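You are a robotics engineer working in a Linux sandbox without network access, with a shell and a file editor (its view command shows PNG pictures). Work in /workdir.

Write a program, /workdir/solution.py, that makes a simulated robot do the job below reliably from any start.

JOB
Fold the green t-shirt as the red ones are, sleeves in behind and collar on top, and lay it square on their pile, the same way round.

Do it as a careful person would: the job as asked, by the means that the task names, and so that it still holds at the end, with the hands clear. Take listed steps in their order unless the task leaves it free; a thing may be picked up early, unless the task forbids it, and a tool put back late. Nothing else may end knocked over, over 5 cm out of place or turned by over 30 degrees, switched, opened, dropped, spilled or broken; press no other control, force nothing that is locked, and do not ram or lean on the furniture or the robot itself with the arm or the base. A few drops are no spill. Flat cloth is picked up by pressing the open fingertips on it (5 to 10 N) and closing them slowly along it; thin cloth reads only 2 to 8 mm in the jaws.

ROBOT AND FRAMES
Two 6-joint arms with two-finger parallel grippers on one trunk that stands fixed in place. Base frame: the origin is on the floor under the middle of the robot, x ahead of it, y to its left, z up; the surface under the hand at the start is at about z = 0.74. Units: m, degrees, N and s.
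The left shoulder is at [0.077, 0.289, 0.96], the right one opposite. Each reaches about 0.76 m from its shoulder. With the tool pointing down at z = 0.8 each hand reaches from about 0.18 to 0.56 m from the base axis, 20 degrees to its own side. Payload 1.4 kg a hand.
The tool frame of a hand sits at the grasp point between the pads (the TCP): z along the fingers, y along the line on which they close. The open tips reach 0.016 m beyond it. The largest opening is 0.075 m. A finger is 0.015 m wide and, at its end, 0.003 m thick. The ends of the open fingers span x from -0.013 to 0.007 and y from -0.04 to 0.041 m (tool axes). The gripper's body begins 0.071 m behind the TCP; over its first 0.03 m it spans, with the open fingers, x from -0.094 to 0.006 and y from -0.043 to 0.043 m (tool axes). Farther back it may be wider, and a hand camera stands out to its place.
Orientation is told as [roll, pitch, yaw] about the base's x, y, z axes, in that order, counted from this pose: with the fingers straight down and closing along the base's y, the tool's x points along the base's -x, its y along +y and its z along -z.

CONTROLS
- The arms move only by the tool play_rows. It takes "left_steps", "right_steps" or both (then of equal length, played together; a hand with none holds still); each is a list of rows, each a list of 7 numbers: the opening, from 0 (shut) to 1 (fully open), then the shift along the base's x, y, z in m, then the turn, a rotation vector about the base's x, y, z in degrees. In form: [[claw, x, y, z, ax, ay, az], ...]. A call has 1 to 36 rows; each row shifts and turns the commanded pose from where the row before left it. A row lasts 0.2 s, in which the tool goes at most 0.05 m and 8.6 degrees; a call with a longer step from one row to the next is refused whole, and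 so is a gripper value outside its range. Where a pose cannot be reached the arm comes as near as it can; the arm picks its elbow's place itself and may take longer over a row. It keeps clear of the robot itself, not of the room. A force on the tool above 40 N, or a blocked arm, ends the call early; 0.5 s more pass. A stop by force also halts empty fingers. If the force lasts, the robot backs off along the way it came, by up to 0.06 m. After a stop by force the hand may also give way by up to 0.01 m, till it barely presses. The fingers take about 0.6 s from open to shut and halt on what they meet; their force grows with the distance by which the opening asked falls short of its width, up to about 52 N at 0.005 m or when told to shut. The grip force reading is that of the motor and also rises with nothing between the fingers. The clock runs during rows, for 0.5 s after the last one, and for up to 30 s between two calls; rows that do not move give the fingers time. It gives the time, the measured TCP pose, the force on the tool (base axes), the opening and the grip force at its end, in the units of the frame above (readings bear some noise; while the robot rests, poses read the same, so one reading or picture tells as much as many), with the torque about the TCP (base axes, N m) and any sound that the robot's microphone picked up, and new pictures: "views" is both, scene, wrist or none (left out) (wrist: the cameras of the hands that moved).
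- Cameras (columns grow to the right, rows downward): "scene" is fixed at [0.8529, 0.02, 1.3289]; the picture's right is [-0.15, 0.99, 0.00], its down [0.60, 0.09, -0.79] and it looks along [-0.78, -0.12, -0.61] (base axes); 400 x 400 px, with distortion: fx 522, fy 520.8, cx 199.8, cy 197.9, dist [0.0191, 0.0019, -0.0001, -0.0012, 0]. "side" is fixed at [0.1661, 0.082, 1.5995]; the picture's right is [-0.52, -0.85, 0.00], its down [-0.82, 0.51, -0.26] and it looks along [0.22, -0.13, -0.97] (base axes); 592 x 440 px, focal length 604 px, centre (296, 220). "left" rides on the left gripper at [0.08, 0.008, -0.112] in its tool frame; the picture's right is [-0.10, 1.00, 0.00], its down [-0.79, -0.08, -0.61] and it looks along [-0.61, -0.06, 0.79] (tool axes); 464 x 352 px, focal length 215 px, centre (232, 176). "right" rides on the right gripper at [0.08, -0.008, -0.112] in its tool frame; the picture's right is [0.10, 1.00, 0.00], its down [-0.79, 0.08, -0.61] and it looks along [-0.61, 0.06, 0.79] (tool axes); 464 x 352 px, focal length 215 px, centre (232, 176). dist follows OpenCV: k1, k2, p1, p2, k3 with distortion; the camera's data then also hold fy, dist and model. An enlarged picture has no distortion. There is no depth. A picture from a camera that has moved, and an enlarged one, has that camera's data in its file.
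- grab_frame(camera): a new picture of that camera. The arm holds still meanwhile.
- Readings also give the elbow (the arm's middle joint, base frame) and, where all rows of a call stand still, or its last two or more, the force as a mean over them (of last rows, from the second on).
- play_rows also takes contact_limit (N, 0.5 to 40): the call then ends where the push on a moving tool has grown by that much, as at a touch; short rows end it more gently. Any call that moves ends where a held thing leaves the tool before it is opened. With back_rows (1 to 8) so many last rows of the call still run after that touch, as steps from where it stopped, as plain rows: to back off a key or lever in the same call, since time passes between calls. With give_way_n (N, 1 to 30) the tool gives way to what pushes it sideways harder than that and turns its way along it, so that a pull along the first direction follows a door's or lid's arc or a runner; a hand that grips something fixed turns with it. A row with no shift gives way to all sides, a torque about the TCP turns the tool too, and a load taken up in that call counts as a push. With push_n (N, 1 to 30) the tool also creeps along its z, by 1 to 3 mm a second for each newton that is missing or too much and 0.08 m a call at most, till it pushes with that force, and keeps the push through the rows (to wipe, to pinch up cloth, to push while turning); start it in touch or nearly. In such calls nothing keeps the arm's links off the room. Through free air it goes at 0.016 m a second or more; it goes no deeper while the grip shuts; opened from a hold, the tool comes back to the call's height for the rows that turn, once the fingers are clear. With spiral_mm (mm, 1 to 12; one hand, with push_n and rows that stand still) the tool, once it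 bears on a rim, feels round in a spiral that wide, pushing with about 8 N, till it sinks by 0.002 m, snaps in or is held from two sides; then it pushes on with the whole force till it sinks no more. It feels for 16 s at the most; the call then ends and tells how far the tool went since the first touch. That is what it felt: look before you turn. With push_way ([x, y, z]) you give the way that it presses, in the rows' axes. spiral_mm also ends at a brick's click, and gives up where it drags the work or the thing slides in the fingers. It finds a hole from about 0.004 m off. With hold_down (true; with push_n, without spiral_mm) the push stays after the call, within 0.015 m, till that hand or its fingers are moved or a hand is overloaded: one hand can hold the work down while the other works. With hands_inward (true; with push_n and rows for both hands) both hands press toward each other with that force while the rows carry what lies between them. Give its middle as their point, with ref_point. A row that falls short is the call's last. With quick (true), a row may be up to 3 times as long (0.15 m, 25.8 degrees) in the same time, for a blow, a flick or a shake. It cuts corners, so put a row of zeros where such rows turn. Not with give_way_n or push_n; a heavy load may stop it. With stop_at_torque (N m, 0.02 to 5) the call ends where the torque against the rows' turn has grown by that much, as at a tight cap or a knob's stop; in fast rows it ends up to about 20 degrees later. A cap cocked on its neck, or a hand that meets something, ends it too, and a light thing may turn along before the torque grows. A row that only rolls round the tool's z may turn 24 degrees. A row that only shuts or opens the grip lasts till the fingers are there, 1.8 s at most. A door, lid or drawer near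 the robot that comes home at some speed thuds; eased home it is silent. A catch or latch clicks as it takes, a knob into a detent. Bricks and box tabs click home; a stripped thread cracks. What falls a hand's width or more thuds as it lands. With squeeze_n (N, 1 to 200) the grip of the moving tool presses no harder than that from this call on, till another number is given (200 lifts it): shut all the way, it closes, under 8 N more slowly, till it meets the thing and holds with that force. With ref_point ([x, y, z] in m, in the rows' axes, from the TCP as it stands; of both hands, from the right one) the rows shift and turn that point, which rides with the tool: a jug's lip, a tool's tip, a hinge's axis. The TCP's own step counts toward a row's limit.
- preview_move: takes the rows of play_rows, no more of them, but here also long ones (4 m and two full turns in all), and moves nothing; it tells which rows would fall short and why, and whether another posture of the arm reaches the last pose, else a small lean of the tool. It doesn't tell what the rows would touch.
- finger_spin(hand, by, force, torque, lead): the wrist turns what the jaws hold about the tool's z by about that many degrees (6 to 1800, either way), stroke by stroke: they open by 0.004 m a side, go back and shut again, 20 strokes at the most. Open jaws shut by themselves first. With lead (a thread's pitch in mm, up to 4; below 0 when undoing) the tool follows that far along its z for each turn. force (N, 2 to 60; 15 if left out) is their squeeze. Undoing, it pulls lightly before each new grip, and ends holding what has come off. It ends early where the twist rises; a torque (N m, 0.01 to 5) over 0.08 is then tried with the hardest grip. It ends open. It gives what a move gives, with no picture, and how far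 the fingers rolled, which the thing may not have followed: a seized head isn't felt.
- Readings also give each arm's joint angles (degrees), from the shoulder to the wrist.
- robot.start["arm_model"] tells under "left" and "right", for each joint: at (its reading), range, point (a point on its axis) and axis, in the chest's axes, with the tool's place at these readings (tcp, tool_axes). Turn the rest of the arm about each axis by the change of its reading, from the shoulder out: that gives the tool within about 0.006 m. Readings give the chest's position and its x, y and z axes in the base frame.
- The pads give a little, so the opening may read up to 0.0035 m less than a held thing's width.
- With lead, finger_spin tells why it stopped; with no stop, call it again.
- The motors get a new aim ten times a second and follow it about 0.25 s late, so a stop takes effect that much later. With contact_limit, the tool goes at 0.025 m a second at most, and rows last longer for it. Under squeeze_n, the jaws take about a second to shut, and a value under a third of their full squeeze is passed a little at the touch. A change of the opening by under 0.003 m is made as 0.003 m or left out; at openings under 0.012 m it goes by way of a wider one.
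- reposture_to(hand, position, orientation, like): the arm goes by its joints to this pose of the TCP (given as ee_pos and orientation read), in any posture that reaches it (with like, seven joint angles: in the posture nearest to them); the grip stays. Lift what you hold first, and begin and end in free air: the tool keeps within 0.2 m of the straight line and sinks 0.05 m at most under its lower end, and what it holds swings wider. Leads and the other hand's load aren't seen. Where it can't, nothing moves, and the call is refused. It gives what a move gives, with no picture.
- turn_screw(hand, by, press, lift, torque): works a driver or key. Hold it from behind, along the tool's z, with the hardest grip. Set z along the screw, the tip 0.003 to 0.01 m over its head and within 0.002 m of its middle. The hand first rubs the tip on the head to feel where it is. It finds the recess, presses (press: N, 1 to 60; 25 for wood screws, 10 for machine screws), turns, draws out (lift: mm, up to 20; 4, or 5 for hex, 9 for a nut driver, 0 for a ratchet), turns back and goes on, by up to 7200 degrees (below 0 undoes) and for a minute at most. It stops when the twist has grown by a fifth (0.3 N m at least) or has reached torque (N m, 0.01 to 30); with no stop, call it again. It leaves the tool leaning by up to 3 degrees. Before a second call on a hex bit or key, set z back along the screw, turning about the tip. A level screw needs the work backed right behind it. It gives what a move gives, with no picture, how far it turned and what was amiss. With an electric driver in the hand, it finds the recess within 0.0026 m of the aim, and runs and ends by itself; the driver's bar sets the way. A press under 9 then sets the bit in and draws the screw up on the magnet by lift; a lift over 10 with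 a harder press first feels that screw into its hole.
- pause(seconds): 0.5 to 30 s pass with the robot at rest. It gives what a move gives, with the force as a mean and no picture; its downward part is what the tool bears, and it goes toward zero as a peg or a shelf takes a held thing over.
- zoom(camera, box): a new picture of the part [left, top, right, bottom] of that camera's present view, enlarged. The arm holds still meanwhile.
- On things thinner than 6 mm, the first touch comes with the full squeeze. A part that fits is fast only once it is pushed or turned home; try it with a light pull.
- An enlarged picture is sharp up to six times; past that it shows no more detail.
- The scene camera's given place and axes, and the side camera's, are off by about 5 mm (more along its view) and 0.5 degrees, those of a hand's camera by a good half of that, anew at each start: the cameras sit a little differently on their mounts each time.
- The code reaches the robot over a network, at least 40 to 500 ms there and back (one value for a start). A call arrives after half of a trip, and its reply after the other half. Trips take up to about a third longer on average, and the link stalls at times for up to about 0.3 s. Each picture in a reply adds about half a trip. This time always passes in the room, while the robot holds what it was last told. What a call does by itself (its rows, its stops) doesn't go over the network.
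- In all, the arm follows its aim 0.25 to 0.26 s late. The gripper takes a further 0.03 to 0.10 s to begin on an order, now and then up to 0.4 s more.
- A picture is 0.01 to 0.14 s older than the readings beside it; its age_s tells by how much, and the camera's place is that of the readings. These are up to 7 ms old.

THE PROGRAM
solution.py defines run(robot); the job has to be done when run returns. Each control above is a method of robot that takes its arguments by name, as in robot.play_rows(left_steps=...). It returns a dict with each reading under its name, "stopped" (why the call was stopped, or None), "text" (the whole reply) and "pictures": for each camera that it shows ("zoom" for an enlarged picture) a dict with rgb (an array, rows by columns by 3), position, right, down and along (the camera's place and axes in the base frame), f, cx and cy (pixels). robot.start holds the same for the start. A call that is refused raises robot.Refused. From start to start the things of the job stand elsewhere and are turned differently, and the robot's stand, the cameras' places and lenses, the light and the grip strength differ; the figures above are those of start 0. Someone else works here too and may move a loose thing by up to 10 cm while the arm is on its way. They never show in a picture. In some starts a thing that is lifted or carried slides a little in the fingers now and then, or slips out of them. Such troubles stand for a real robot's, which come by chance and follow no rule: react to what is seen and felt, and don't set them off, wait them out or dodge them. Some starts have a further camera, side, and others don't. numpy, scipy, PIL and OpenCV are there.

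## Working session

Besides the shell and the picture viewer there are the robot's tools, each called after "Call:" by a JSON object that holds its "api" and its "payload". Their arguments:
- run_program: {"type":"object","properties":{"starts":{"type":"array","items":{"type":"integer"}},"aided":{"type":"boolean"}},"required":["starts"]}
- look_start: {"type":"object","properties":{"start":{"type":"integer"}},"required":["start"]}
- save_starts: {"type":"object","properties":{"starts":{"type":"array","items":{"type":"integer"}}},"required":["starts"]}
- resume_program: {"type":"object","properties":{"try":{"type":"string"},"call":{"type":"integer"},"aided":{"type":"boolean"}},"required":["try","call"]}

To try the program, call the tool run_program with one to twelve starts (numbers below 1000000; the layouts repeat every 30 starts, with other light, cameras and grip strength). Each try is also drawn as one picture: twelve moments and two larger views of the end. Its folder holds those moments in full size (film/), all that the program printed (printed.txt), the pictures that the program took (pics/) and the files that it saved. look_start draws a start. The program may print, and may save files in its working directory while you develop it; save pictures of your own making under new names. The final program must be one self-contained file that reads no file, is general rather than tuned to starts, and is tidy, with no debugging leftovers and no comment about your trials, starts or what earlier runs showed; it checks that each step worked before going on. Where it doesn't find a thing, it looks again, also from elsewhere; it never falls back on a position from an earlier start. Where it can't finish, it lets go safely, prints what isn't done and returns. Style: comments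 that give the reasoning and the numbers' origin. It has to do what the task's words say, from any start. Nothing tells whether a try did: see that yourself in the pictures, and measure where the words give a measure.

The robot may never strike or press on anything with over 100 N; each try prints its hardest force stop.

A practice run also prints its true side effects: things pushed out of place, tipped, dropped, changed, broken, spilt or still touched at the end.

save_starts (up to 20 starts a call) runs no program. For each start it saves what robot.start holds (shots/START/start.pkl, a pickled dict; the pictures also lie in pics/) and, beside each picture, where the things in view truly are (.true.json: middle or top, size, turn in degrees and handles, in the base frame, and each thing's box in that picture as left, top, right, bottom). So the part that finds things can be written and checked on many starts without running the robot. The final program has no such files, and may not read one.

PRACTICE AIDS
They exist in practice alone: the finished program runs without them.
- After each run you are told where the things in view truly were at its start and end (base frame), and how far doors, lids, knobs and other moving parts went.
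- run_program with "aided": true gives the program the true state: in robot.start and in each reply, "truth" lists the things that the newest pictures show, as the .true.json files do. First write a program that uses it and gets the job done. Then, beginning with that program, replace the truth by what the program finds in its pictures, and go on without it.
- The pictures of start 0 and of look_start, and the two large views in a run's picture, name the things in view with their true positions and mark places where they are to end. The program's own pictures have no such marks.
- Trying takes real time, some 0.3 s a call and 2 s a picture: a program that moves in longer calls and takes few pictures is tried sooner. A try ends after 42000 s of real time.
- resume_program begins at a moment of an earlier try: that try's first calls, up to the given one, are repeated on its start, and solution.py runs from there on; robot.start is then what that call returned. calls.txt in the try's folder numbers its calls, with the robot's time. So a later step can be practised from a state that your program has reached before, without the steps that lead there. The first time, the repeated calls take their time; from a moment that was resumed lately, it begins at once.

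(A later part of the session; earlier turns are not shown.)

```bash
cd /workdir; sed -n 255,525p src/f_job.py
```

```text
            up = [at(grip.xy, grip.z + 0.08), at((grip.xy + high) / 2, TABLE + 0.3), at(high, TABLE + 0.53)]
            down = [at(high + (end - high) * gone, TABLE + z) for gone, z in zip((0.1, 0.25, 0.5, 0.75, 1), heights)]
            # High up the tips have to point outward. They swing out early, so that the elbow needn't straighten and brake.
            up, down = ([(p, 0, np.interp(p[2] - TABLE, [0.12, 0.3, 0.53], [0, 48, 92]) * unit((p - SHOULDER[hand])[:2])) for p in points] for points in (up, down))
            spots = self.plan({hand: grip}, {hand: up + down})
            if spots:
                break
        else:
            raise Trouble("the shirt lies out of reach")
        self.pinch(spots)
        self.carry(spots, {hand: up}, 0.19)
        self.carry(spots, {hand: down}, 0.27)
        if hand == "left":
            self.let_go(spots, {hand: down}, 0.012 * unit(end - high))
        return Box(end, heading(end - high), (0, 0)), {} if hand == "left" else spots

    def spread(self, tips):
        """Trails the shirt out by a tip, takes what hung lowest too and lays it down by both.
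        Below a sleeve hangs the other sleeve or the opposite hem corner, and both lay the shirt open."""
        trail, held = self.trail(tips)
        ground = Box(trail.world([-0.31, 0]), trail.yaw, (0.38, 0.26)) if held else Box(trail.world([-0.23, 0]), trail.yaw, (0.54, 0.26))
        for self.misses in range(3):
            top = self.look(area(ground), ["left"] if held else HANDS, tag="trail", whole=not held)
            if held and not self.rig.holds("right") or not len(top.rim):
                raise Trouble("the shirt has slipped out")
            rim = trail.local(top.rim)
            low = top.rim[(norm(rim) * (rim[:, 0] < 0)).argmax()]
            grips = {"left": self.corner_grip(low)} | ({} if held else {"right": self.corner_grip(top.rim[norm(top.rim - low).argmax()])})
            points = {"right": trail.centre} | {hand: grip.xy for hand, grip in grips.items()}
            span = min(0.42, norm(low - points["right"]))
            lane = next(self.lanes("spread", points, span))
            spots = self.plan(grips, {hand: lane.stations(points, span)[0][hand][:1] for hand in grips})
            if not spots:
                break
            try:
                self.pinch(spots)
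            except Miss as miss:
                trace("MISS", miss)
                continue
            self.lay(held | spots, points, span, lane)
            return True
        raise Trouble("the shirt's other end can't be taken")

    def lay_by_sleeves(self, lie):
        """Lays the shirt down again by both sleeves, if it has come down aslant with its collar away from the robot."""
        site, tips = self.sites["spread"], [lie.sleeve_tip(side) for side in (1, -1)]
        if any(tip is None for tip in tips) or norm(tips[0] - tips[1]) < 0.3 or abs(wrap(lie.yaw - site.yaw)) > 90:
            return False
        tips.sort(key=lambda tip: -site.local(tip)[1])
        return self.pinch_and_lay("spread", {hand: self.corner_grip(tip) for hand, tip in zip(HANDS, tips)}, 0.42)

    def lay_by_side(self, lie):
        """Lays the shirt across, with its collar to the right, by the hem corner and the sleeve of one side.
        The sleeve's tip may leave a pleat across the chest, and is far to reach; its root is the other choice."""
        found = []
        for side, sign in SIGNS:
            place = SLEEVE_ROOT * [1, side]
            fit = lie.near(place)
            # Where a lay has left a pleat across the chest, each end needs its own fit.
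            upper = fit if self.last() in ("hem", "side") and fit.share > 0.52 else lie
            hem, tip = lie.hem_corner(side), upper.sleeve_tip(side)
            if hem is None or tip is None or lie.shows("side" + sign) < 0.2:
                continue
            # With the collar to the right, side 1 is the far one; brought near, it turns the shirt over.
            face_up = (lie.print_shows() > 0.001) != (side > 0)
            if upper.shows("sleeve" + sign) + upper.shows("shoulder" + sign, "neck" + sign) > 0.45 and 0.21 < norm(hem - tip) < 0.42:
                bad = max(self.top.inward(hem)[1], self.top.inward(tip)[1]) - face_up
                found.append((bad, hem, self.corner_grip(tip), 0.325))
                if fit.share > 0.6:
                    root = Grip(fit.world(place), fit.yaw + 90 + 28 * side, 45, opening=EDGE_OPENING)
                    found.append((bad + 0.3 * (-1)**self.repeats("side"), hem, root, 0.335))
        for bad, hem, grip, span in sorted(found, key=lambda option: option[0]):
            trace("side", round(bad, 2), hem, grip.xy, span)
            grips = {"left": self.corner_grip(hem, heading(grip.xy - hem), opening=EDGE_OPENING), "right": grip}
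            if self.pinch_and_lay("side", grips, span):
                return True
        return False

    def lay_by_hem(self, lie):
        corners = [lie.hem_corner(side) for side in (1, -1)]
        if any(p is None for p in corners) or lie.shows("hem+", "hem-") + lie.shows("side+", "side-") < 0.7:
            return False
        # With side 1 in the left hand, the shirt comes down with the same face up.
        pairs = (corners, corners[::-1]) if lie.print_shows() > 0.001 else (corners[::-1], corners)
        along = heading(corners[0] - corners[1])
        return any(self.pinch_and_lay("hem", {hand: self.corner_grip(corner, along, opening=EDGE_OPENING) for hand, corner in zip(HANDS, pair)}, 0.27)
                   for pair in pairs if pair[0][1] > pair[1][1] - 0.1)

    def turn_over(self, lie):
        """Turns the face-up shirt over by one of its fold lines, so that the side beyond falls on its back."""
        places = {"left": np.array([0.016, FOLD_LINE + 0.022]), "right": np.array([0.382, FOLD_LINE + 0.005])}
        if abs(wrap(lie.yaw + 90 - self.sites["side"].yaw)) > 35 or lie.print_shows() < 0.001:
            return False
        fits = {hand: lie.near(place) for hand, place in places.items()}
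        points = {hand: fits[hand].world(place) for hand, place in places.items()}
        span = norm(points["left"] - points["right"])
        trace("turn_over?", round(lie.print_shows(), 4), [round(float(f.share), 2) for f in fits.values()], round(span, 3), points)
        if min(fit.share for fit in fits.values()) < 0.78 or span < 0.27:
            return False
        # The hem is open. One finger goes down beside it, so that front and back are both pushed into
        # the jaws, where they read 3 mm or more; the front alone reads 2 mm.
        grips = {"left": Grip(points["left"], fits["left"].yaw + 90, 15, opening=EDGE_OPENING, least=0.0026 if self.misses < 2 else 0.001),
                 "right": Grip(points["right"], fits["right"].yaw, 90)}
        return self.pinch_and_lay("over", grips, 0.345)

    def fold(self, flaps, arc):
        """Carries Flaps (hand -> Flap) over an arc and lets them go. The arc is given as
        pairs of the way gone and the height, both as shares of the whole way."""
        grips = {hand: flap.grip for hand, flap in flaps.items()}
        chords = {hand: flap.end[:2] - flap.grip.xy for hand, flap in flaps.items()}
        travel = unit(sum(chords.values()))

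        def arcs(starts):
            return {hand: [(at(starts[hand].xy + chords[hand] * gone, TABLE + (flap.end[2] - TABLE) * min(1, 0.4 + 2 * gone) + norm(chords[hand]) * high),
                            flap.turn * min(1, gone * 1.2), flap.grip.tilt * way(flap.grip.yaw) - travel * flap.lean * max(0, gone * 1.5 - 0.5))
                           for gone, high in arc]
                    for hand, flap in flaps.items()}
        spots = self.plan(grips, arcs(grips))
        if not spots:
            trace("no plan", {h: g.xy for h, g in grips.items()})
            return False
        self.pinch(spots)
        stations = arcs(spots)
        if any(q is None for hand, spot in spots.items() for q in self.route(spot, stations[hand])):
            stations = arcs(grips)
        self.carry(spots, stations, 0.14)
        trace("folded", {h: (self.rig.tip(h), flaps[h].end, float(self.rig.width(h))) for h in spots})
        snap(self.rig, "fold", ("scene", "side") + tuple(spots))
        self.let_go(spots, stations, 0.03 * travel, [hand for hand, flap in flaps.items() if flap.stroke])
        return True

    def near_fold(self, lie):
        """The line of the first fold, as a Box with its origin at the hem; None if it isn't there or isn't straight."""
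        rim = lie.local(self.top.rim)
        near = rim[(turned(self.top.normals, -lie.yaw)[:, 1] < -0.9) & (rim[:, 0] > 0.04) & (rim[:, 0] < 0.37) & (rim[:, 1] < 0)]
        if len(near) < 40 or abs(wrap(lie.yaw + 90 - self.site().yaw)) > 30:
            return None
        slope, offset = np.polyfit(*near.T, 1)
        rough = np.std(near[:, 1] - offset - slope * near[:, 0])
        trace("near fold", round(offset, 3), round(offset + 0.4 * slope, 3), "rough", round(rough, 4))
        if rough > 0.005 or max(abs(offset + FOLD_LINE), abs(offset + 0.4 * slope + FOLD_LINE)) > 0.03:
            return None
        return Box(lie.world([0, offset]), lie.yaw + math.degrees(math.atan(slope)), (0, 0))

    def hem_flap(self, edge, corner, slack):
        """The far hem corner, taken by its side seam."""
        grip = Grip(corner.world([0.02, -0.016 - 0.003 * min(self.misses, 2)]), corner.yaw, 45, opening=EDGE_OPENING)
        return Flap(grip, mirrored(edge, grip.xy, -0.004, slack, 0.015), lean=40)

    def fold_far_side(self, lie):
        """Folds the far side and its sleeve onto the back, square to the near fold. Each is held by an edge, and
        the hand turns as that edge has to: the sleeve would otherwise go on pointing away, and end doubled back.
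        Where only one arm reaches that far, it takes the sleeve and leaves the hem corner for the next step."""
        edge, tip = self.near_fold(lie), lie.sleeve_tip(1)
        if edge is None or tip is None:
            return False
        hem = self.hem_flap(edge, Box(lie.near(HEM_CORNER).world(HEM_CORNER), lie.yaw, (0, 0)), 0.005)
        sleeve, flaps = Box(tip, lie.near(SLEEVE_TIP).yaw, (0, 0)), []
        cuff, shoulder = unit(CUFF - SLEEVE_TIP), unit(SHOULDER_SEAM - SLEEVE_TIP)
        for slack, (along, inward) in itertools.product((0.018, 0.018 - ALONE), ((cuff, shoulder), (shoulder, cuff))):
            xy, yaw = sleeve.world(0.018 * along + (0.013 + 0.003 * min(self.misses, 2)) * inward), sleeve.yaw + heading(along)
            flaps.append(Flap(Grip(xy, yaw, 30, opening=EDGE_OPENING, strict=0), mirrored(edge, xy, 0.004, slack, 0.025),
                              turn=2 * wrap(edge.yaw - yaw, 180), stroke=True))
        choices = [{"left": hem, "right": flap} for flap in flaps[:2]] + [{hand: flap} for flap in flaps[2:] for hand in HANDS]
        return any(self.fold(choice, FLAP_ARC) for choice in choices)

    def fold_hem_corner(self, strip):
        """Folds in the far hem corner, if that still stands out from the strip."""
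        edge = self.near_fold(Box(strip.world([0, FOLD_LINE] - strip.size / 2), strip.yaw, (0, 0)))
        if edge is None:
            return False
        rim = edge.local(self.top.rim)
        corner = rim[(rim @ [-0.6, 1]).argmax()]
        trace("hem corner", corner)
        if corner[0] > 0.05 or corner[1] < STRIP_WIDTH + 0.02:
            return False
        flap = self.hem_flap(edge, Box(edge.world(corner), edge.yaw, (0, 0)), 0.005 - ALONE)
        return any(self.fold({hand: flap}, FLAP_ARC) for hand in HANDS)

    def outline_box(self, yaw):
        """The rectangle that the folded shirt fills, turned about `yaw`; None if it has no four sides."""
        top = self.top
        off = wrap(np.degrees(np.arctan2(top.normals[:, 1], top.normals[:, 0])) - yaw, 90)
        box = Box(top.rim.mean(0), yaw + off[(np.abs(off[:, None] - off) < 8).sum(1).argmax()], (0, 0))
        for _ in range(4):
            rim, out = box.local(top.rim), turned(top.normals, -box.yaw)
            sides = [rim[out @ way(90 * k) > 0.9] for k in range(4)]
            if min(map(len, sides)) < 8:
                return None
            ahead, left, behind, right = (np.median(side[:, k % 2]) for k, side in enumerate(sides))
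            # The turn that fits all four sides best.
            along, beside = np.vstack([turned(side - side.mean(0), -90 * k - 90) for k, side in enumerate(sides)]).T
            box = Box(box.world([(ahead + behind) / 2, (left + right) / 2]), box.yaw + math.degrees(along @ beside / (along @ along)),
                      (ahead - behind, left - right))
        trace("box", box.centre, round(box.yaw, 1), box.size, "out", round(-box.depth(top.rim).min(), 3), "in", round(box.depth(top.rim).max(), 3), "creases", round(top.creases(box) * 1e4, 1))
        return box

    def fold_in_half(self, strip):
        """Folds the collar's end over to the hem by its two corners. They are only 15 cm
        apart, so each hand leans toward its own side and the two pass each other."""
        rim = strip.local(self.top.rim)
        end = rim[np.abs(rim[:, 0] - strip.size[0] / 2 + 0.05) < 0.02, 1]
        apart = max(0.14, np.ptp(end) - 0.026 - 0.008 * min(self.misses, 2))
        corners = [np.array([rim[np.abs(rim[:, 1] - v + 0.004 * np.sign(v)) < 0.006, 0].max(initial=0) - 0.011, v])
                   for v in (end.min() + end.max()) / 2 + np.array([-apart, apart]) / 2]
        for pair, tilt in itertools.product((corners, corners[::-1]), (30, 36)):
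            # The hands can't turn over with the cloth, which so runs on ahead of them in a bend that takes up 10 cm.
            # Towing will shift the upper half by some 6 mm to the far side.
            flaps = {hand: Flap(Grip(strip.world(corner), strip.yaw + 90 - 90 * SIDE[hand], 15, opening=0.45, tilt=tilt),
                                at(strip.world(corner * [-1, 1] + [0.099, -0.006]), TABLE + 0.045)) for hand, corner in zip(HANDS, pair)}
            if self.fold(flaps, HALF_ARC):
                return True
        return False

    def bundle(self):
        """The shirt folded in half, as a Box from the fold to the collar's tips, whose yaw points to the collar;
        None if it isn't. Where it has been lost on the way, the print tells that yaw: it lies toward the fold."""
        top = self.top
        printed = top.grid.xy[top.printed]
        if len(printed) * top.grid.step**2 < 0.002:
            return None
        box = self.outline_box(self.pile.yaw if top.z > PILE_TOP else self.site().yaw + 90 if self.last() == "half" else
                               heading(top.grid.xy[top.shirt].mean(0) - printed.mean(0)))
        if box is None or not (0.16 < box.size[0] < 0.26 and 0.15 < box.size[1] < 0.23):
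            return None
        tips = np.percentile(box.local(top.rim)[:, 0], 98) - box.size[0] / 2
        return Box(box.world([tips / 2, 0]), wrap(box.yaw), box.size + [tips, 0])

    def look_at_pile(self):
        """Finds the pile anew. Under the green shirt only a shift of it shows, as red beyond its edges.
        A small one is the upper shirt's alone, and then the green one belongs midway between the two."""
        views = self.views_of(area(Box(self.pile.centre, self.pile.yaw, self.pile.size + 0.08)), ["right"])
        grid = Grid(self.pile.centre, 0.28, 0.002)
        top = TopView(views, grid, PILE_FACE, 2.5)
        if (self.pile.depth(grid.xy[top.shirt]) > -0.02).mean() < 0.05 if top.area else True:
            self.pile = self.bare_pile = find_pile(views, grid, PILE_FACE) or self.pile
        else:
            bare = self.bare_pile
            red = bare.local(grid.xy[cv2.morphologyEx((top.red & ~top.shirt).astype(np.uint8), cv2.MORPH_OPEN, disc(2)) > 0])
            if len(red) > 200:
                low, high = np.percentile(red, [1, 99], axis=0)
                shift = (high - bare.size / 2 - 0.004).clip(0) + (low + bare.size / 2 + 0.004).clip(None, 0)
                shift -= np.clip(shift / 2, -0.01, 0.01)
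                if norm(shift) > norm(bare.local(self.pile.centre)):
                    self.pile = Box(bare.world(shift), bare.yaw, bare.size)
        trace("pile", vars(self.pile), views=views, outline=self.pile.corners(), z=PILE_FACE)
        self.rig.block = self.pile, PILE_TOP
        return views

    def tow_path(self, bundle, hitch, straight):
        """Places and turns of the hitch that bring the folded shirt square onto the pile, the last part
        `straight`; a figure for how hard that way is on the cloth and the arm; and its sharpest pull to the side."""
        # Over a long way cloth gives in its plane, and swings into line as a trailer of half the length would.
        rod, line = 0.088, heading(hitch - axle_for(hitch))
        # The hand trails its aim and the cloth stretches, so that the aim lies a little beyond the pile's place and turn.
        goal = Box(self.pile.world(SEAT - 0.01), self.pile.yaw - 0.5, FOLDED)
        axle, first, last = hitch - rod * way(line), way(bundle.yaw + line), way(goal.yaw + line)
        end = goal.world(axle)
        a, b, t = bundle.world(axle), end - straight * last, np.linspace(0, 1, 80)[:, None]
        curves = []
        for ahead, behind in itertools.product((0.03, 0.06, 0.1, 0.15, 0.2, 0.3, 0.4), repeat=2):
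            p, q = a + ahead * first, b - behind * last
            track = (1 - t)**3 * a + 3 * t * (1 - t) * ((1 - t) * p + t * q) + t**3 * b
            facing = unit((1 - t)**2 * (p - a) + 2 * t * (1 - t) * (q - p) + t * t * (b - q))
            steer = math.degrees(math.atan(rod * (norm(np.diff(facing, axis=0)) / norm(np.diff(track, axis=0))).max()))
            places = np.vstack([track + rod * facing, end + rod * last])
            # A gentle curve is best, unless it leads more than 0.68 m from the shoulder, where the hand lies flat.
            curves.append((steer + 400 * max(0, norm(places - SHOULDER["right"][:2]).max() - 0.68), steer, places, facing))
        effort, steer, places, facing = min(curves, key=lambda curve: curve[0])
        # The arm ends at 0.76 m, and has to cut across what lies beyond.
        out = places - SHOULDER["right"][:2]
```

```bash
cd /workdir; cat src/e_work.py
```

```text
# ---------------------------------------------------------------- the work place

# Postures for the first look round: high, low and far, with the wrist turned
# each way, so that every joint's offset shows. They keep within 0.47 m of the
# robot's middle, since walls aren't known yet, and the hands 0.25 m apart.
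LOOK_ROUND = np.array([
    [22, 10, 89, 79, 90, 6], [18, 24, 80, 70, 90, 30], [4, 10, 70, 85, 70, 100], [4, 30, 60, 86, 90, 110],
    [-10, 25, 70, 80, 65, 90], [-22, 8, 88, 82, 90, 35], [0, -11, 91, 80, 90, 0], [8, 40, 56, 60, 90, 0],
    [15, 22, 94, 60, 100, -35], [20, 10, 70, 85, 110, -70], [10, 20, 65, 85, 120, -90], [10, 30, 60, 86, 90, -110],
    [-15, 23, 76, 72, 90, -40], [20, 5, 88, 84, 90, 20]], float)
PRESS = 7           # N on the cloth, the middle of what the task names
HOVER = 0.08        # the fingertips travel this high, clear of a heap
OPENING = 0.4       # 30 mm, which gathers a small fold and not a bunch
UPRIGHT = (0, 0)
PILE_TOP = TABLE + 0.042
PILE_FACE = TABLE + 0.032    # the height at which the upper shirt is widest
# Ways to leave the cloth, row by row: the share of the drawing off, and the rise. The jaws open in the first two.
LIFT_OFF = [(0, 0.001), (0, 0.002), (0.15, 0.004), (0.6, 0.012), (1, 0.035), (1, 0.07), (1, 0.11)]
STROKE = [(0, 0), (0, 0), (0.1, 0), (0.55, -0.002), (1, -0.002), (1.45, 0), (1.85, 0.006), (2.15, 0.03), (2.15, 0.07), (2.15, 0.11)]


class Outlooks:
    """The postures from which a hand can look at the table, to choose from."""

    def __init__(self, rig, hand, sample):
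        self.rig, self.hand, shapes = rig, hand, []
        for out, z in itertools.product((0.2, 0.28, 0.36, 0.44, 0.52), (0.92, 0.99, 1.06, 1.13)):
            q = rig.reach(hand, at(SHOULDER[hand] + [out, 0, 0], z), 0)
            wrists = [(90, 0), (90, 45), (90, -45), (90, 90), (90, -90), (65, 90), (115, -90), (45, 90), (135, -90)]
            shapes += [np.r_[0, q[1:4], wrist] for wrist in wrists if q is not None]
        p0, R0 = forward(hand, sample.q)
        poses = [forward(hand, q) for q in shapes]
        C = np.array([p + R @ R0.T @ (sample.C - p0) for p, R in poses]) - SHOULDER[hand]
        R = np.array([R @ R0.T @ sample.R for _, R in poses])
        swings = np.arange(-90, 71, 10)
        self.q = np.vstack([np.add(shapes, [swing, 0, 0, 0, 0, 0]) for swing in swings])
        self.C = np.vstack([C @ rz(-SIDE[hand] * swing).T for swing in swings]) + SHOULDER[hand]
        self.R = np.vstack([rz(-SIDE[hand] * swing) @ R for swing in swings])
        self.K = sample.K
        self.free = cv2.erode(cv2.fillPoly(np.ones_like(sample.free), [View.GRIPPER], 0), disc(14), borderValue=0)

    def best(self, xy, have, other):
        """The posture that adds most to how well the points are seen, and how well that is."""
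        sight = np.c_[xy, np.full(len(xy), TABLE)] - self.C[:, None]
        h = sight @ self.R @ self.K.T
        u, v = np.moveaxis((h[..., :2] / np.maximum(h[..., 2:], 0.01)).astype(int), -1, 0)
        well = self.free[v.clip(0, len(self.free) - 1), u.clip(0, self.free.shape[1] - 1)] * (h[..., 2] > 0)
        well = np.maximum(have, well * (0.5 + 0.5 / (1 + 2 * (sight[..., :2]**2).sum(2) / sight[..., 2]**2)))
        travel = np.abs(self.q - self.rig.aim[self.hand]).max(1)
        for k in np.argsort(travel / 3000 - well.mean(1)):
            if self.rig.allowed(self.hand, self.q[k]) and gap({self.hand: self.q[k], OTHER[self.hand]: other}) > 0.1:
                return self.q[k], well[k]
        raise Trouble("no place to look from")


class Bench:
    """The robot at its table: looking, pinching and carrying."""

    def __init__(self, robot):
        self.rig = Rig(robot)
        self.misses = 0     # pinches in a row that have failed

    def look_round(self):
        """Calibrates the arms and finds the table, the pile and the shirt."""
        rig = self.rig
        rig.reset(dict.fromkeys(HANDS, LOOK_ROUND[0]))
        views = []
        for q in LOOK_ROUND:
            rig.move({hand: [q] for hand in HANDS}, 0.45, dict.fromkeys(HANDS, OPENING), rest=1)
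            views += [rig.view(hand) for hand in HANDS]
        count = rig.calibrate(views + [rig.view(name) for name in ("scene", "side") if name in rig.robot.start["pictures"]])
        self.size_up(views)
        # The look round keeps close to the robot, and may miss the table's end beyond the pile.
        self.outlooks = {hand: Outlooks(rig, hand, next(v for v in views if v.camera == hand)) for hand in HANDS}
        beyond = Box(self.pile.centre, 0, (0.45, 0.55)) if self.pile else Box(self.table.centre, self.table.yaw, self.table.size + 0.3)
        views += self.views_of(area(beyond, 0.08), HANDS)
        self.size_up(views)
        if self.pile is None:
            raise Trouble("the pile of red shirts is nowhere to be seen")
        corners = self.table.corners()
        low, high = np.maximum(corners.min(0) - 0.1, (-0.1, -0.95)), np.minimum(corners.max(0) + 0.1, (0.95, 0.8))
        self.grid = Grid((low + high) / 2, (high - low) / 2, 0.003)
        self.top = TopView(views, self.grid, slant=1)
        trace("room", count, rig.shift, vars(self.table), vars(self.pile), views=views, x=rig.calibration.x, table=self.table, pile=self.pile)

    def size_up(self, views):
        rig = self.rig
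        self.table = find_table(views)
        self.pile = find_pile(views, Grid((0.5, 0), (0.6, 1), 0.004), PILE_FACE)
        rig.block, rig.walls = self.pile and (self.pile, PILE_TOP), []
        # A wall may stand at any side of the table but those which the parked arms are close to.
        arms = np.array([chain(hand, PARKED)[0][:, :2] for hand in HANDS])
        for k in range(4):
            normal = way(self.table.yaw + 90 * k)
            point = self.table.centre - normal * self.table.size[k % 2] / 2
            if ((arms - point) @ normal).min() > 0.2:
                rig.walls.append((point, normal))

    def touch_table(self, hands):
        """Pictures leave the fingertips' height some millimetres in doubt; a touch settles it."""
        rig, spots = self.rig, {}
        xy = self.grid.xy[::8, ::8].reshape(-1, 2).astype(float)
        room = np.minimum(self.table.depth(xy), -self.pile.depth(xy))
        room = np.minimum(room, norm(xy - self.top.outline.mean(0)) - 0.17)
        for hand in hands:
            merit = np.minimum(room, 0.12) - 0.3 * norm(xy - SHOULDER[hand][:2] - [0.33, -0.08 * SIDE[hand]])
            for k in np.argsort(-merit)[:40:4]:
                found = self.plan({hand: Grip(xy[k], heading(xy[k] - SHOULDER[hand][:2]), 30)}, {hand: [(at(xy[k], TABLE + HOVER), 0, UPRIGHT)]})
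                if found and room[k] > 0.03:
                    spots.update(found)
                    break
        if len(spots) == 2 and gap({hand: spot.above(0) for hand, spot in spots.items()}) < 0.06:
            for hand in hands:
                self.touch_table([hand])
        elif spots:
            rig.travel({**self.idle(), **{hand: spot.above(HOVER) for hand, spot in spots.items()}})
            rig.move({hand: [spot.above(0.025)] for hand, spot in spots.items()})
            rig.move({hand: [spot.above(-0.018)] for hand, spot in spots.items()}, 0.025, rest=1)
            for hand, spot in spots.items():
                miss = rig.tip(hand)[2] - rig.tip(hand, spot.above(0))[2]
                trace("touch", hand, spot.xy, spot.tilt, miss)
                rig.shift[hand][2] -= np.clip(miss, -0.015, 0.015)
            rig.move({hand: [spot.above(HOVER)] for hand, spot in spots.items()}, 0.35)

    def views_of(self, xy, hands):
        """Pictures from where the points xy are seen best."""
        rig, views, well = self.rig, [], np.zeros(len(xy))
        for _ in range(3):
            postures = dict(rig.aim, **{hand: PARKED for hand in hands})
            for hand in sorted(hands, key=lambda hand: norm(xy.mean(0) - SHOULDER[hand][:2])):
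                postures[hand], well = self.outlooks[hand].best(xy, well, postures[OTHER[hand]])
            rig.travel({hand: postures[hand] for hand in hands}, dict.fromkeys(hands, OPENING), rest=1)
            views += [rig.view(hand) for hand in hands]
            if (well > 0).mean() > 0.95:
                break
        return views

    def look(self, xy, hands=HANDS, z=TABLE + 0.003, tag="look", whole=True):
        """A top view of the shirt, which is expected about the points xy.
        With `whole`, the hands go on to where its outline leaves their pictures."""
        views = self.views_of(xy[self.table.depth(xy) > -0.05], hands)
        top = TopView(views, self.grid, z)
        if whole and top.area < 0.005:
            views += self.views_of(area(self.table, 0.12), HANDS)
            top = TopView(views, self.grid, z)
        if whole and len(top.unseen()) > 4:
            views += self.views_of(np.vstack([top.unseen()[::3], top.rim[::12]]), HANDS)
            top = TopView(views, self.grid, z)
        trace(tag, len(views), round(top.area, 4), views=views, outline=top.outline, z=z, tips={h: self.rig.tip(h) for h in HANDS})
        self.top = top
        return top

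    def spots(self, hand, grip):
        """The ways in which a hand can stand for a grip, best first. The tilt is across the
        closing line, so that both tips lie on the cloth; beyond 40 degrees the camera would too."""
        out, found = heading(grip.xy - SHOULDER[hand][:2]), []
        for turn, half in itertools.product(np.linspace(-grip.stray, grip.stray, 2 * math.ceil(grip.stray / 15) + 1), (-180, 0, 180)):
            yaw = out + wrap(grip.yaw + turn - out, 180) + half
            if abs(yaw - out) > grip.wrist or grip.tilt and abs(wrap(yaw - grip.yaw)) > 90:
                continue
            tilt, _ = self.rig.least_tilt(hand, at(grip.xy, grip.z + 0.02), lambda tilt: stance(yaw, tilt * way(yaw)), grip.tilt, 40)
            if tilt is not None:
                spot = Spot(self.rig, hand, grip, yaw, tilt + 2 * (tilt > grip.tilt), abs(turn) + tilt)
                found += [spot] * spot.possible()
        return sorted(found, key=lambda spot: spot.cost)

    def route(self, spot, stations):
        """Postures for stations, each a point, a turn since the pinch and a lean."""
        return [self.rig.reach(spot.hand, point, spot.yaw + turn, lean) for point, turn, lean in stations]

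    def idle(self):
        """Where each arm waits while the other works: swung aside, unless it holds something."""
        rig = self.rig
        return {hand: rig.aim[hand] if rig.holds(hand) else
                next((q for q in (PARKED - [swing, 0, 0, 0, 0, 0] for swing in (35, 20)) if rig.allowed(hand, q)), PARKED) for hand in HANDS}

    def plan(self, grips, stations):
        """Spots for the grips from which the hands can go through their stations, or None."""
        options = []
        for hand, grip in grips.items():
            if self.table.depth(grip.xy) < 0.012:
                return None
            options.append([])
            for spot in self.spots(hand, grip)[:14]:
                route = self.route(spot, stations[hand])
                if any(q is None for q in route):
                    continue
                point, turn, _ = stations[hand][-1]
                twist = max(0, abs(spot.yaw + turn - heading(point - SHOULDER[hand])) - WRIST_TURN)
                options[-1].append((spot.cost + grip.strict * twist, spot, [spot.above(HOVER), spot.above(0), *route]))
        for choice in sorted(itertools.product(*options), key=lambda choice: sum(cost for cost, _, _ in choice))[:80]:
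            routes = {spot.hand: route for _, spot, route in choice}
            over = {**self.idle(), **{hand: route[0] for hand, route in routes.items()}}
            if gap(over) > CLEAR and self.rig.keep_clear(routes, over):
                return {spot.hand: spot for _, spot, _ in choice}
        return None

    def hover(self, spots):
        """Goes over the spots and moves them to where the hands' own cameras now show the cloth."""
        rig = self.rig
        rig.travel({**self.idle(), **{hand: spot.above(HOVER) for hand, spot in spots.items()}},
                   {hand: spot.grip.opening for hand, spot in spots.items()}, rest=1)
        views = {hand: rig.view(hand) for hand in spots}
        drifts = {hand: self.top.drift(views[hand], spot.xy) for hand, spot in spots.items()}
        trace("hover", drifts, {h: rig.lag(h) for h in spots}, views=list(views.values()), marks=[s.xy for s in spots.values()], outline=self.top.outline)
        for hand, (shift, differs) in drifts.items():
            # With the hand far off its aim, the way down could end in a blow.
            if not rig.arrives(hand):
                raise Trouble("a hand doesn't get over the cloth")
            # From so close by, the edges of a thick fold or a heap seem some centimetres out of
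            # place. If a second look from above found the cloth there again, that is the reason.
            thick, unlike = self.top.z > TABLE + 0.01, max(norm(shift) / 0.025, differs / 0.12)
            if unlike > 1 + 0.6 * thick + self.misses:
                raise Miss("the cloth isn't where it was seen")
            if unlike < 1 and not thick:
                spots[hand] = spots[hand].moved(shift)

    def pinch(self, spots):
        """Presses the open fingertips on the cloth and closes them slowly along it."""
        rig, rows = self.rig, {}
        self.hover(spots)
        for hand, spot in spots.items():
            # The last steps are short, since a touch at more than 3 cm/s is a knock.
            rows[hand] = [spot.above(height) for height in (0.05, 0.028, 0.015, 0.007, 0.002, -0.002)]
            push = strain(hand, rows[hand][-1], [0, 0, -PRESS])
            rows[hand] += [rows[hand][-1] + share * push for share in [0.2, 0.5, *np.linspace(0.75, 1.1, 7)]]
        closing = np.r_[[1] * 9, 0.75, 0.5, 0.25, 0, 0, 0]
        rig.play(rows, {hand: closing * spot.grip.opening for hand, spot in spots.items()})
        trace("pinched", {h: (rig.tip(h), s.xy, round(s.yaw), float(s.tilt), float(rig.width(h))) for h, s in spots.items()})
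        # Over 15 mm is more than all the shirt's layers, so that something else is in the jaws.
        if not all(spot.grip.least <= rig.width(hand) < 0.015 for hand, spot in spots.items()):
            rig.play({hand: [spot.above(height) for height in (0, 0, 0.002, 0.006, 0.02, 0.05, HOVER)] for hand, spot in spots.items()},
                     {hand: spot.grip.opening for hand, spot in spots.items()})
            raise Miss("the fingers missed the cloth")

    def carry(self, spots, stations, speed):
        self.rig.move({hand: self.route(spot, stations[hand]) for hand, spot in spots.items()}, speed)

    def let_go(self, spots, stations, away, stroking=()):
        """Opens at the last station, then draws the fingers off by `away` and up.
        Hands that are `stroking` first go on low, which draws the cloth flat."""
        ways = {hand: STROKE if hand in stroking else LIFT_OFF for hand in spots}
        rows, most = {}, max(map(len, ways.values()))
        for hand, spot in spots.items():
            point, turn, lean = stations[hand][-1]
            rows[hand] = [self.rig.aim[hand]]
            for share, rise in (ways[hand] + ways[hand][-1:] * most)[:most]:
                # The drawing off is given up where it would take the hand out of its room.
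                fits = [q for q in self.route(spot, [(point + at(away * share * k, rise), turn, lean) for k in (1, 0)])
                        if q is not None and np.abs(q - rows[hand][-1]).max() < 22]
                rows[hand].append(fits[0] if fits else rows[hand][-1])
        count = next((n for n in (most, most - 1) if self.rig.keep_clear({hand: route[1:n + 1] for hand, route in rows.items()})), most - 2)
        self.rig.play({hand: route[1:count + 1] for hand, route in rows.items()}, {hand: spot.grip.opening for hand, spot in spots.items()})
        if any(self.rig.tip(hand)[2] < stations[hand][-1][0][2] + 0.02 for hand in spots):
            self.stand_back()

    def stand_back(self):
        """Sets down whatever is held and parks both arms, however they were left.
        A move that is refused doesn't keep the others from being made."""
        rig = self.rig
        drops = {hand: min(0, TABLE + 0.09 - rig.tip(hand)[2]) for hand in HANDS if rig.holds(hand)}
        with suppress(rig.robot.Refused):
            if drops:
                rig.shove(drops)
        with suppress(rig.robot.Refused):
            rig.shove(dict.fromkeys(HANDS, 0.005), 0.6)
            rig.shove({hand: max(0, TABLE + 0.16 - rig.tip(hand)[2]) for hand in HANDS})
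        for hand in sorted(HANDS, key=lambda hand: -rig.tip(hand)[2]):
            with suppress(rig.robot.Refused):
                rig.reset({hand: PARKED})


class Grip:
    """A place to pinch, with the fingers closing across `yaw` or up to `stray` off that.
    `strict` says how bad it is if the wrist can't turn all the way with the cloth."""

    def __init__(self, xy, yaw, stray=90, z=TABLE, opening=OPENING, strict=0.5, tilt=0, least=0.001):
        self.xy, self.yaw, self.stray, self.z, self.opening, self.strict, self.tilt = xy, yaw, stray, z, opening, strict, tilt
        self.least = least
        self.wrist = 180 if tilt else WRIST_TURN + 5


class Spot:
    """A grip with the hand's stance over it."""

    def __init__(self, rig, hand, grip, yaw, tilt, cost):
        self.rig, self.hand, self.grip, self.xy, self.yaw, self.tilt, self.cost = rig, hand, grip, grip.xy, yaw, tilt, cost

    def above(self, height):
        """The posture with the tips' lower corner (10 mm off their middle) so high above the point."""
        p = at(self.xy, self.grip.z + height + 0.01 * math.sin(math.radians(self.tilt)))
        most = self.tilt if height <= 0.02 else self.tilt + 12
        return self.rig.least_tilt(self.hand, p, lambda tilt: stance(self.yaw, tilt * way(self.yaw)), self.tilt, most)[1]

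    def possible(self):
        return all(self.above(height) is not None for height in (0, -0.02, 0.02, 0.028, 0.05, HOVER))

    def moved(self, shift):
        """This spot shifted, as far as the arm can follow."""
        for share, more in itertools.product((1, 0.5), (0, 5)):
            spot = Spot(self.rig, self.hand, self.grip, self.yaw, self.tilt + more, self.cost)
            spot.xy = self.xy + share * shift
            if spot.possible():
                return spot
        return self
```

```bash
cd /workdir; cat src/d_see.py src/d_shirt.py; cat exp/e17.py; cat tools/mk.sh
```

```text
# ---------------------------------------------------------------- seeing

def disc(radius):
    return cv2.getStructuringElement(cv2.MORPH_ELLIPSE, (2 * round(radius) + 1,) * 2)


def colours(view):
    """Green cloth, red cloth, wood and white print. The bounds lie midway between the
    log green/red of red cloth (-0.9), of wood (-0.25) and of green cloth (0.4)."""
    green_red, green_blue, light = chroma(view.rgb)
    green = (green_red > 0.05) & (green_blue > 0.16)
    red = (green_red < -0.58) & (green_blue < 0.25)
    wood = (green_red > -0.55) & (green_red <= 0.05) & (green_blue > 0.24) & (light > 3.6)
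    white = (green_red > -0.3) & (green_blue < 0.16) & (light > 4.6)
    return np.dstack([green, red, wood, white]).astype(np.float32)


def patch(mask, grid, gap):
    """The largest piece of a mask, with gaps and holes (the print) closed."""
    mask = cv2.morphologyEx(mask.astype(np.uint8), cv2.MORPH_OPEN, disc(1))
    mask = cv2.morphologyEx(mask, cv2.MORPH_CLOSE, disc(gap / 2 / grid.step))
    contours, _ = cv2.findContours(mask, cv2.RETR_EXTERNAL, cv2.CHAIN_APPROX_NONE)
    if not contours:
        return mask > 0, np.zeros((0, 2))
    contour = max(contours, key=cv2.contourArea)
    return cv2.fillPoly(np.zeros_like(mask), [contour], 1) > 0, grid.to_xy(contour[:, 0])


def even_outline(outline, step=0.005):
    """An outline smoothed and in even steps, with its outward normals."""
    closed = np.vstack([outline, outline[:1]])
    along = np.r_[0, np.cumsum(norm(np.diff(closed, axis=0)))]
    stops = np.arange(0, along[-1], step)
    points = gaussian_filter1d(np.c_[[np.interp(stops, along, x) for x in closed.T]].T, 0.8, axis=0, mode="wrap")
    normals = turned(unit(np.roll(points, -2, 0) - np.roll(points, 2, 0)), 90)
    return points, normals * np.sign(((points - points.mean(0)) * normals).sum())


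class TopView:
    """Several pictures laid onto one level plane. Steep and near ones count most, as they
    misplace raised cloth least. Colours that are none of the known ones don't count."""

    def __init__(self, views, grid, z=TABLE + 0.003, slant=1.7):
        self.views, self.grid, self.z = views, grid, z
        votes, total = np.zeros(grid.shape + (4,), np.float32), np.zeros(grid.shape, np.float32)
        for view in views:
            weight = view.sees(grid, slant, z) / ((0.2 + view.slant(grid)**2) * (view.C[2] - z))**2
            votes += view.warp(colours(view), grid, z) * weight[..., None]
            total += weight
        known = votes[..., :3].sum(2)
        self.seen = total > 0
        self.green, self.red, self.wood = np.moveaxis(votes[..., :3] > 0.5 * known[..., None] + 1e-6, -1, 0)
        self.white = votes[..., 3] > 0.5 * total + 1e-6
        amid = cv2.morphologyEx(self.green.astype(np.uint8), cv2.MORPH_CLOSE, disc(0.03 / grid.step)) > 0
        # Round the thick edge of the folded shirt the print runs out of sight, and leaves wide gaps.
        self.shirt, self.outline = patch(self.green | self.white & amid, grid, 0.045 if z > TABLE + 0.01 else 0.008)
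        self.area = self.shirt.sum() * grid.step**2
        self.printed = (cv2.erode(self.shirt.astype(np.uint8), disc(0.012 / grid.step)) > 0) & (self.white | self.wood)
        self.rim, self.normals = even_outline(self.outline) if self.area > 0.001 else np.zeros((2, 0, 2))

    def unseen(self):
        """Points just outside the shirt's outline that no picture shows."""
        beyond = self.rim + 0.012 * self.normals
        return beyond[~self.grid.look_up(self.seen, beyond)]

    def inward(self, tip):
        """The direction from a point of the outline into the cloth, and how much of the
        ground round that point is cloth: a half at an edge, a quarter at a corner."""
        cloth = self.grid.xy[self.shirt]
        near = cloth[norm(cloth - tip) < 0.045]
        return unit(near.mean(0) - tip), len(near) * self.grid.step**2 / (math.pi * 0.045**2)

    def creases(self, box):
        """The area of sharp dark lines inside the outline and the box, where one layer ends on another."""
        grid = Grid((self.rim.min(0) + self.rim.max(0)) / 2, np.ptp(self.rim, axis=0).max() / 2, 0.001)
        view = max(self.views, key=lambda v: (v.sees(grid, 1.7, self.z) / ((0.2 + v.slant(grid)**2) * (v.C[2] - self.z))**2).mean())
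        green = (view.warp(colours(view)[..., 0], grid, self.z) > 0.9) & view.sees(grid, 3, self.z)
        light = view.warp(chroma(view.rgb)[2], grid, self.z)
        dark = cv2.morphologyEx(np.where(green, light, np.median(light[green])), cv2.MORPH_BLACKHAT, disc(10)) > 0.3
        plain = cv2.erode(grid.fill(self.outline), disc(10), borderValue=0) & cv2.erode(green.astype(np.uint8), disc(3))
        return (dark * plain * grid.fill(box.corners())).sum() * grid.step**2

    def drift(self, view, xy):
        """How far from here a close view shows the cloth round xy, and what share
        of that neighbourhood still differs once this shift is allowed for."""
        near, wide = Grid(xy, 0.07, 0.002), Grid(xy, 0.11, 0.002)
        green, red, wood, _ = np.moveaxis(view.warp(colours(view), near, self.z), -1, 0)
        heed = view.sees(near, 2, self.z) * np.exp(-(norm(near.xy - xy) / 0.045)**2)
        heed = heed / (heed.sum() + 1)
        expected = cv2.GaussianBlur(self.grid.look_up(self.shirt, wide.xy).astype(np.float32), (0, 0), 1)
        differs = (heed * green).sum() + cv2.matchTemplate(expected, np.float32(heed * (red + wood - green)), cv2.TM_CCORR)
        shifts = Grid((0, 0), 0.04, 0.002).to_xy(np.dstack(np.meshgrid(np.arange(41), np.arange(41)))) * -1
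        best = np.unravel_index((differs + 0.8 * norm(shifts)).argmin(), differs.shape)
        return shifts[best], differs[best]


class Box:
    """A rectangle on the table; `size` is along `yaw` and across it."""

    def __init__(self, centre, yaw, size):
        self.centre, self.yaw, self.size = np.asarray(centre, float), yaw, np.asarray(size, float)

    def local(self, xy):
        return turned(np.asarray(xy)[..., :2] - self.centre, -self.yaw)

    def world(self, uv):
        return turned(uv, self.yaw) + self.centre

    def depth(self, xy):
        """How far inside the points lie; below 0 outside."""
        return (self.size / 2 - np.abs(self.local(xy))).min(-1)

    def corners(self):
        return self.world(np.array([[1, 1], [1, -1], [-1, -1], [-1, 1]]) * self.size / 2)


def area(box, step=0.06):
    """Points all over a Box."""
    u, v = (np.linspace(-side / 2, side / 2, int(side / step) + 2) for side in box.size)
    return box.world(np.dstack(np.meshgrid(u, v)).reshape(-1, 2))


def best_rectangle(score):
    """The corners (row, column) of the upright rectangle with the greatest sum; the second lies just outside."""
    sums, found = cv2.integral(score), []
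    for top in range(len(score)):
        bands = sums[top:] - sums[top]
        gains = bands - np.minimum.accumulate(bands, axis=1)
        rows, right = np.unravel_index(gains.argmax(), gains.shape)
        found.append((gains[rows, right], (top, bands[rows, :right + 1].argmin()), (top + rows, right)))
    return np.array(max(found)[1:])


def find_table(views):
    """The rectangle on which nearly all views agree to see wood or cloth. The floor and the walls may
    have a like colour, but lie off the table's plane, so that the views disagree and blur their edges."""
    grid = Grid((0.5, 0), 1.1, 0.008)
    votes, total = np.zeros(grid.shape, np.float32), np.zeros(grid.shape, np.float32)
    for view in views:
        seen = view.sees(grid, 3)
        votes += view.warp(colours(view)[..., :3].sum(2), grid) * seen
        total += seen
    middle, sure = (np.array(grid.shape) - 1) / 2, cv2.GaussianBlur(votes / (total + 1), (0, 0), 0.8)

    def upright(image, yaw):
        return cv2.warpAffine(image, cv2.getRotationMatrix2D(middle, -yaw, 1), grid.shape)

    # Turned the right way, the table's edges make sharp steps in the sums of the rows and the columns.
    yaw = max(np.arange(-45, 45, 0.5), key=lambda yaw: sum((np.diff(upright(sure, yaw).sum(axis))**4).sum() for axis in (0, 1)))
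    score = cv2.morphologyEx(votes / (total + 0.01), cv2.MORPH_CLOSE, disc(3))
    # A corner of the table may lie under the robot's platform or out of sight, so that this counts less against it.
    hidden = (grid.xy[..., 0] < PLATFORM[0] + 0.04) & (np.abs(grid.xy[..., 1]) < PLATFORM[2] + 0.1) | (total == 0)
    first, beyond = best_rectangle(upright(np.where(hidden, score.clip(0.72), score), yaw) - 0.85)
    return Box(grid.to_xy(middle) + turned(middle - (first + beyond - 1) / 2, yaw) * grid.step, yaw, (beyond - first) * grid.step)


def find_pile(views, grid, z):
    """The red pile as a Box whose yaw points to the collars, or None."""
    top = TopView(views, grid, z, 2.5)
    mask, outline = patch(top.red, grid, 0.03)
    if mask.sum() * grid.step**2 < 0.02:
        return None
    _, size, angle = cv2.minAreaRect(outline.astype(np.float32))
    pile = Box(outline.mean(0), angle + 90 * (size[1] > size[0]), (0, 0))
    # The outermost hundredth on each side is left out, as rounded corners and fringes lie there.
    low, high = np.percentile(pile.local(grid.xy[mask]), [1, 99], axis=0)
    pile = Box(pile.world((low + high) / 2), pile.yaw, (high - low) / 0.98)
    # The print is on the chest, below the collar, and runs on round the fold.
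    printed = pile.local(grid.xy[(pile.depth(grid.xy) > 0.012) & mask & ~top.red])
    if len(printed) and printed[:, 0].mean() > 0:
        pile.yaw += 180
    pile.yaw = wrap(pile.yaw)
    return pile


# ---------------------------------------------------------------- the shirt's shape
# The flat shirt, as measured in top views: u runs from the hem to the collar, v to the side.

HEM_CORNER = np.array([0, 0.152])
ARMPIT = np.array([0.252, 0.155])
CUFF = np.array([0.25, 0.198])
SLEEVE_TIP = np.array([0.335, 0.236])
SHOULDER_SEAM = np.array([0.392, 0.13])
COLLAR_TIP = np.array([0.428, 0.048])
NECK = np.array([0.412, 0])
PRINT = np.array([0.25, 0])
HALF_OUTLINE = [("hem", np.zeros(2)), ("side", HEM_CORNER), ("sleeve", ARMPIT), ("sleeve", CUFF), ("sleeve", SLEEVE_TIP),
                ("shoulder", SHOULDER_SEAM), ("neck", COLLAR_TIP), (None, NECK)]
FLAT = np.array([p for _, p in HALF_OUTLINE] + [p * [1, -1] for _, p in HALF_OUTLINE[-2:0:-1]])


def flat_rim():
    """Points 1 cm apart round the flat shirt, their outward normals and what they belong to."""
    points, normals, parts = [], [], []
    for side in (1, -1):
        for (part, a), (_, b) in zip(HALF_OUTLINE, HALF_OUTLINE[1:]):
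            count = round(norm(b - a) / 0.01)
            points += [(a + (b - a) * (k + 0.5) / count) * [1, side] for k in range(count)]
            normals += [turned(unit(b - a), 90) * [1, side]] * count
            parts += [part + "+-"[side < 0]] * count
    return np.array(points), np.array(normals), np.array(parts)


RIM, RIM_NORMALS, RIM_PARTS = flat_rim()


class Lie(Box):
    """A way in which the flat shirt may lie, fitted to as much of an outline as it explains.
    With `about`, a place on the shirt, only the rim near that place counts."""

    def __init__(self, centre, yaw, top, about=None):
        super().__init__(centre, yaw, (0, 0))
        self.top = top
        heed = np.ones(len(RIM)) if about is None else np.exp(-(norm(RIM - about) / 0.13)**2)
        for slack in (0.028, 0.021, 0.017, 0.014, 0.014, 0.014):
            rim, out = self.world(RIM), turned(RIM_NORMALS, self.yaw)
            apart = norm(rim[:, None] - top.rim) + 0.04 * (1 - out @ top.normals.T)
            self.fits = np.exp(-(apart.min(1) / slack)**2)
            pivot = heed @ rim / heed.sum()
            slopes = np.c_[out, (turned(rim - pivot, 90) * out).sum(1)]
            misses = ((top.rim[apart.argmin(1)] - rim) * out).sum(1)
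            step = np.linalg.solve(slopes.T @ (slopes * (heed * self.fits)[:, None]) + np.diag([0.3, 0.3, 0.01]),
                                   slopes.T @ (misses * heed * self.fits))
            self.centre = pivot + step[:2] + turned(self.centre - pivot, math.degrees(step[2]))
            self.yaw = wrap(self.yaw + math.degrees(step[2]))
        self.share = heed @ self.fits / heed.sum()
        # The length of rim that is found, less a charge for cloth outside the shirt's shape.
        beyond = (top.shirt & (top.grid.fill(self.world(FLAT)) == 0)).sum() * top.grid.step**2
        self.merit = 0.01 * self.fits.sum() - 12 * beyond

    def near(self, place):
        """The fit round one place. A pleat across the chest brings the two ends up to 9 cm closer."""
        slides = np.array([0, 0.03, 0.06, 0.09]) * np.sign(PRINT[0] - place[0])
        return max((Lie(self.world([slide, 0]), self.yaw, self.top, place) for slide in slides), key=lambda fit: fit.share)

    def shows(self, *parts):
        """How much of these parts' rim is found in the outline, from 0 to 1."""
        return self.fits[np.isin(RIM_PARTS, parts)].mean()

    def corner(self, place, outward, within):
        """The outline's outermost point near a corner of the shirt, or None."""
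        rim = self.local(self.top.rim)
        near = np.flatnonzero(norm(rim - place) < within)
        return self.top.rim[near[(rim[near] @ outward).argmax()]] if len(near) else None

    def hem_corner(self, side):
        return self.corner(HEM_CORNER * [1, side], [-1, 0.6 * side], 0.09)

    def sleeve_tip(self, side):
        return self.corner(SLEEVE_TIP * [1, side], [0.5, side], 0.1)

    def print_shows(self):
        """The area of print on the chest."""
        return (np.abs(self.local(self.top.grid.xy[self.top.printed]) - PRINT) < 0.11).all(1).sum() * self.top.grid.step**2


def find_lies(top):
    """The likely ways in which the shirt lies, best first. Each pair of a rim point and an
    outline point that face the same way votes for a place; the best are then refined."""
    points, normals = top.rim, top.normals
    corner, found = points.mean(0) - 0.6, []
    for yaw in range(0, 360, 6):
        i, j = np.nonzero(turned(RIM_NORMALS, yaw) @ normals.T > 0.94)
        cells = ((points[j] - turned(RIM[i], yaw) - corner) / 0.008).astype(int).clip(0, 149)
        votes = np.bincount(cells[:, 0] * 150 + cells[:, 1], minlength=150**2).reshape(150, 150)
        votes = cv2.GaussianBlur(votes.astype(np.float32), (0, 0), 1)
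        found.append((votes.max(), corner + 0.008 * (np.array(divmod(votes.argmax(), 150)) + 0.5), yaw))
    peaks = [fit for k, fit in enumerate(found) if fit[0] >= max(found[k - 1][0], found[(k + 1) % 60][0])]
    lies = [Lie(centre, yaw, top) for _, centre, yaw in sorted(peaks, key=lambda fit: -fit[0])[:10]]
    return sorted(lies, key=lambda lie: -lie.merit)
def overdue(job):
    last=job.history[-1] if job.history else ''
    return time.time()-_T0>(6600 if last in ('over','strip','half') else 4800) and last not in ('pile','nudge') or time.time()-_T0>7200
run=guarded(run)
#!/bin/bash
# usage: mk.sh exp/file.py   (dev build: src/*.py + harness + experiment)
cd /workdir; (echo "import os;os.environ['OPENBLAS_NUM_THREADS']='1'"; cat src/*.py tools/dev.py "$@") > solution.py; python3 -c "import ast;ast.parse(open('solution.py').read())"; date
```

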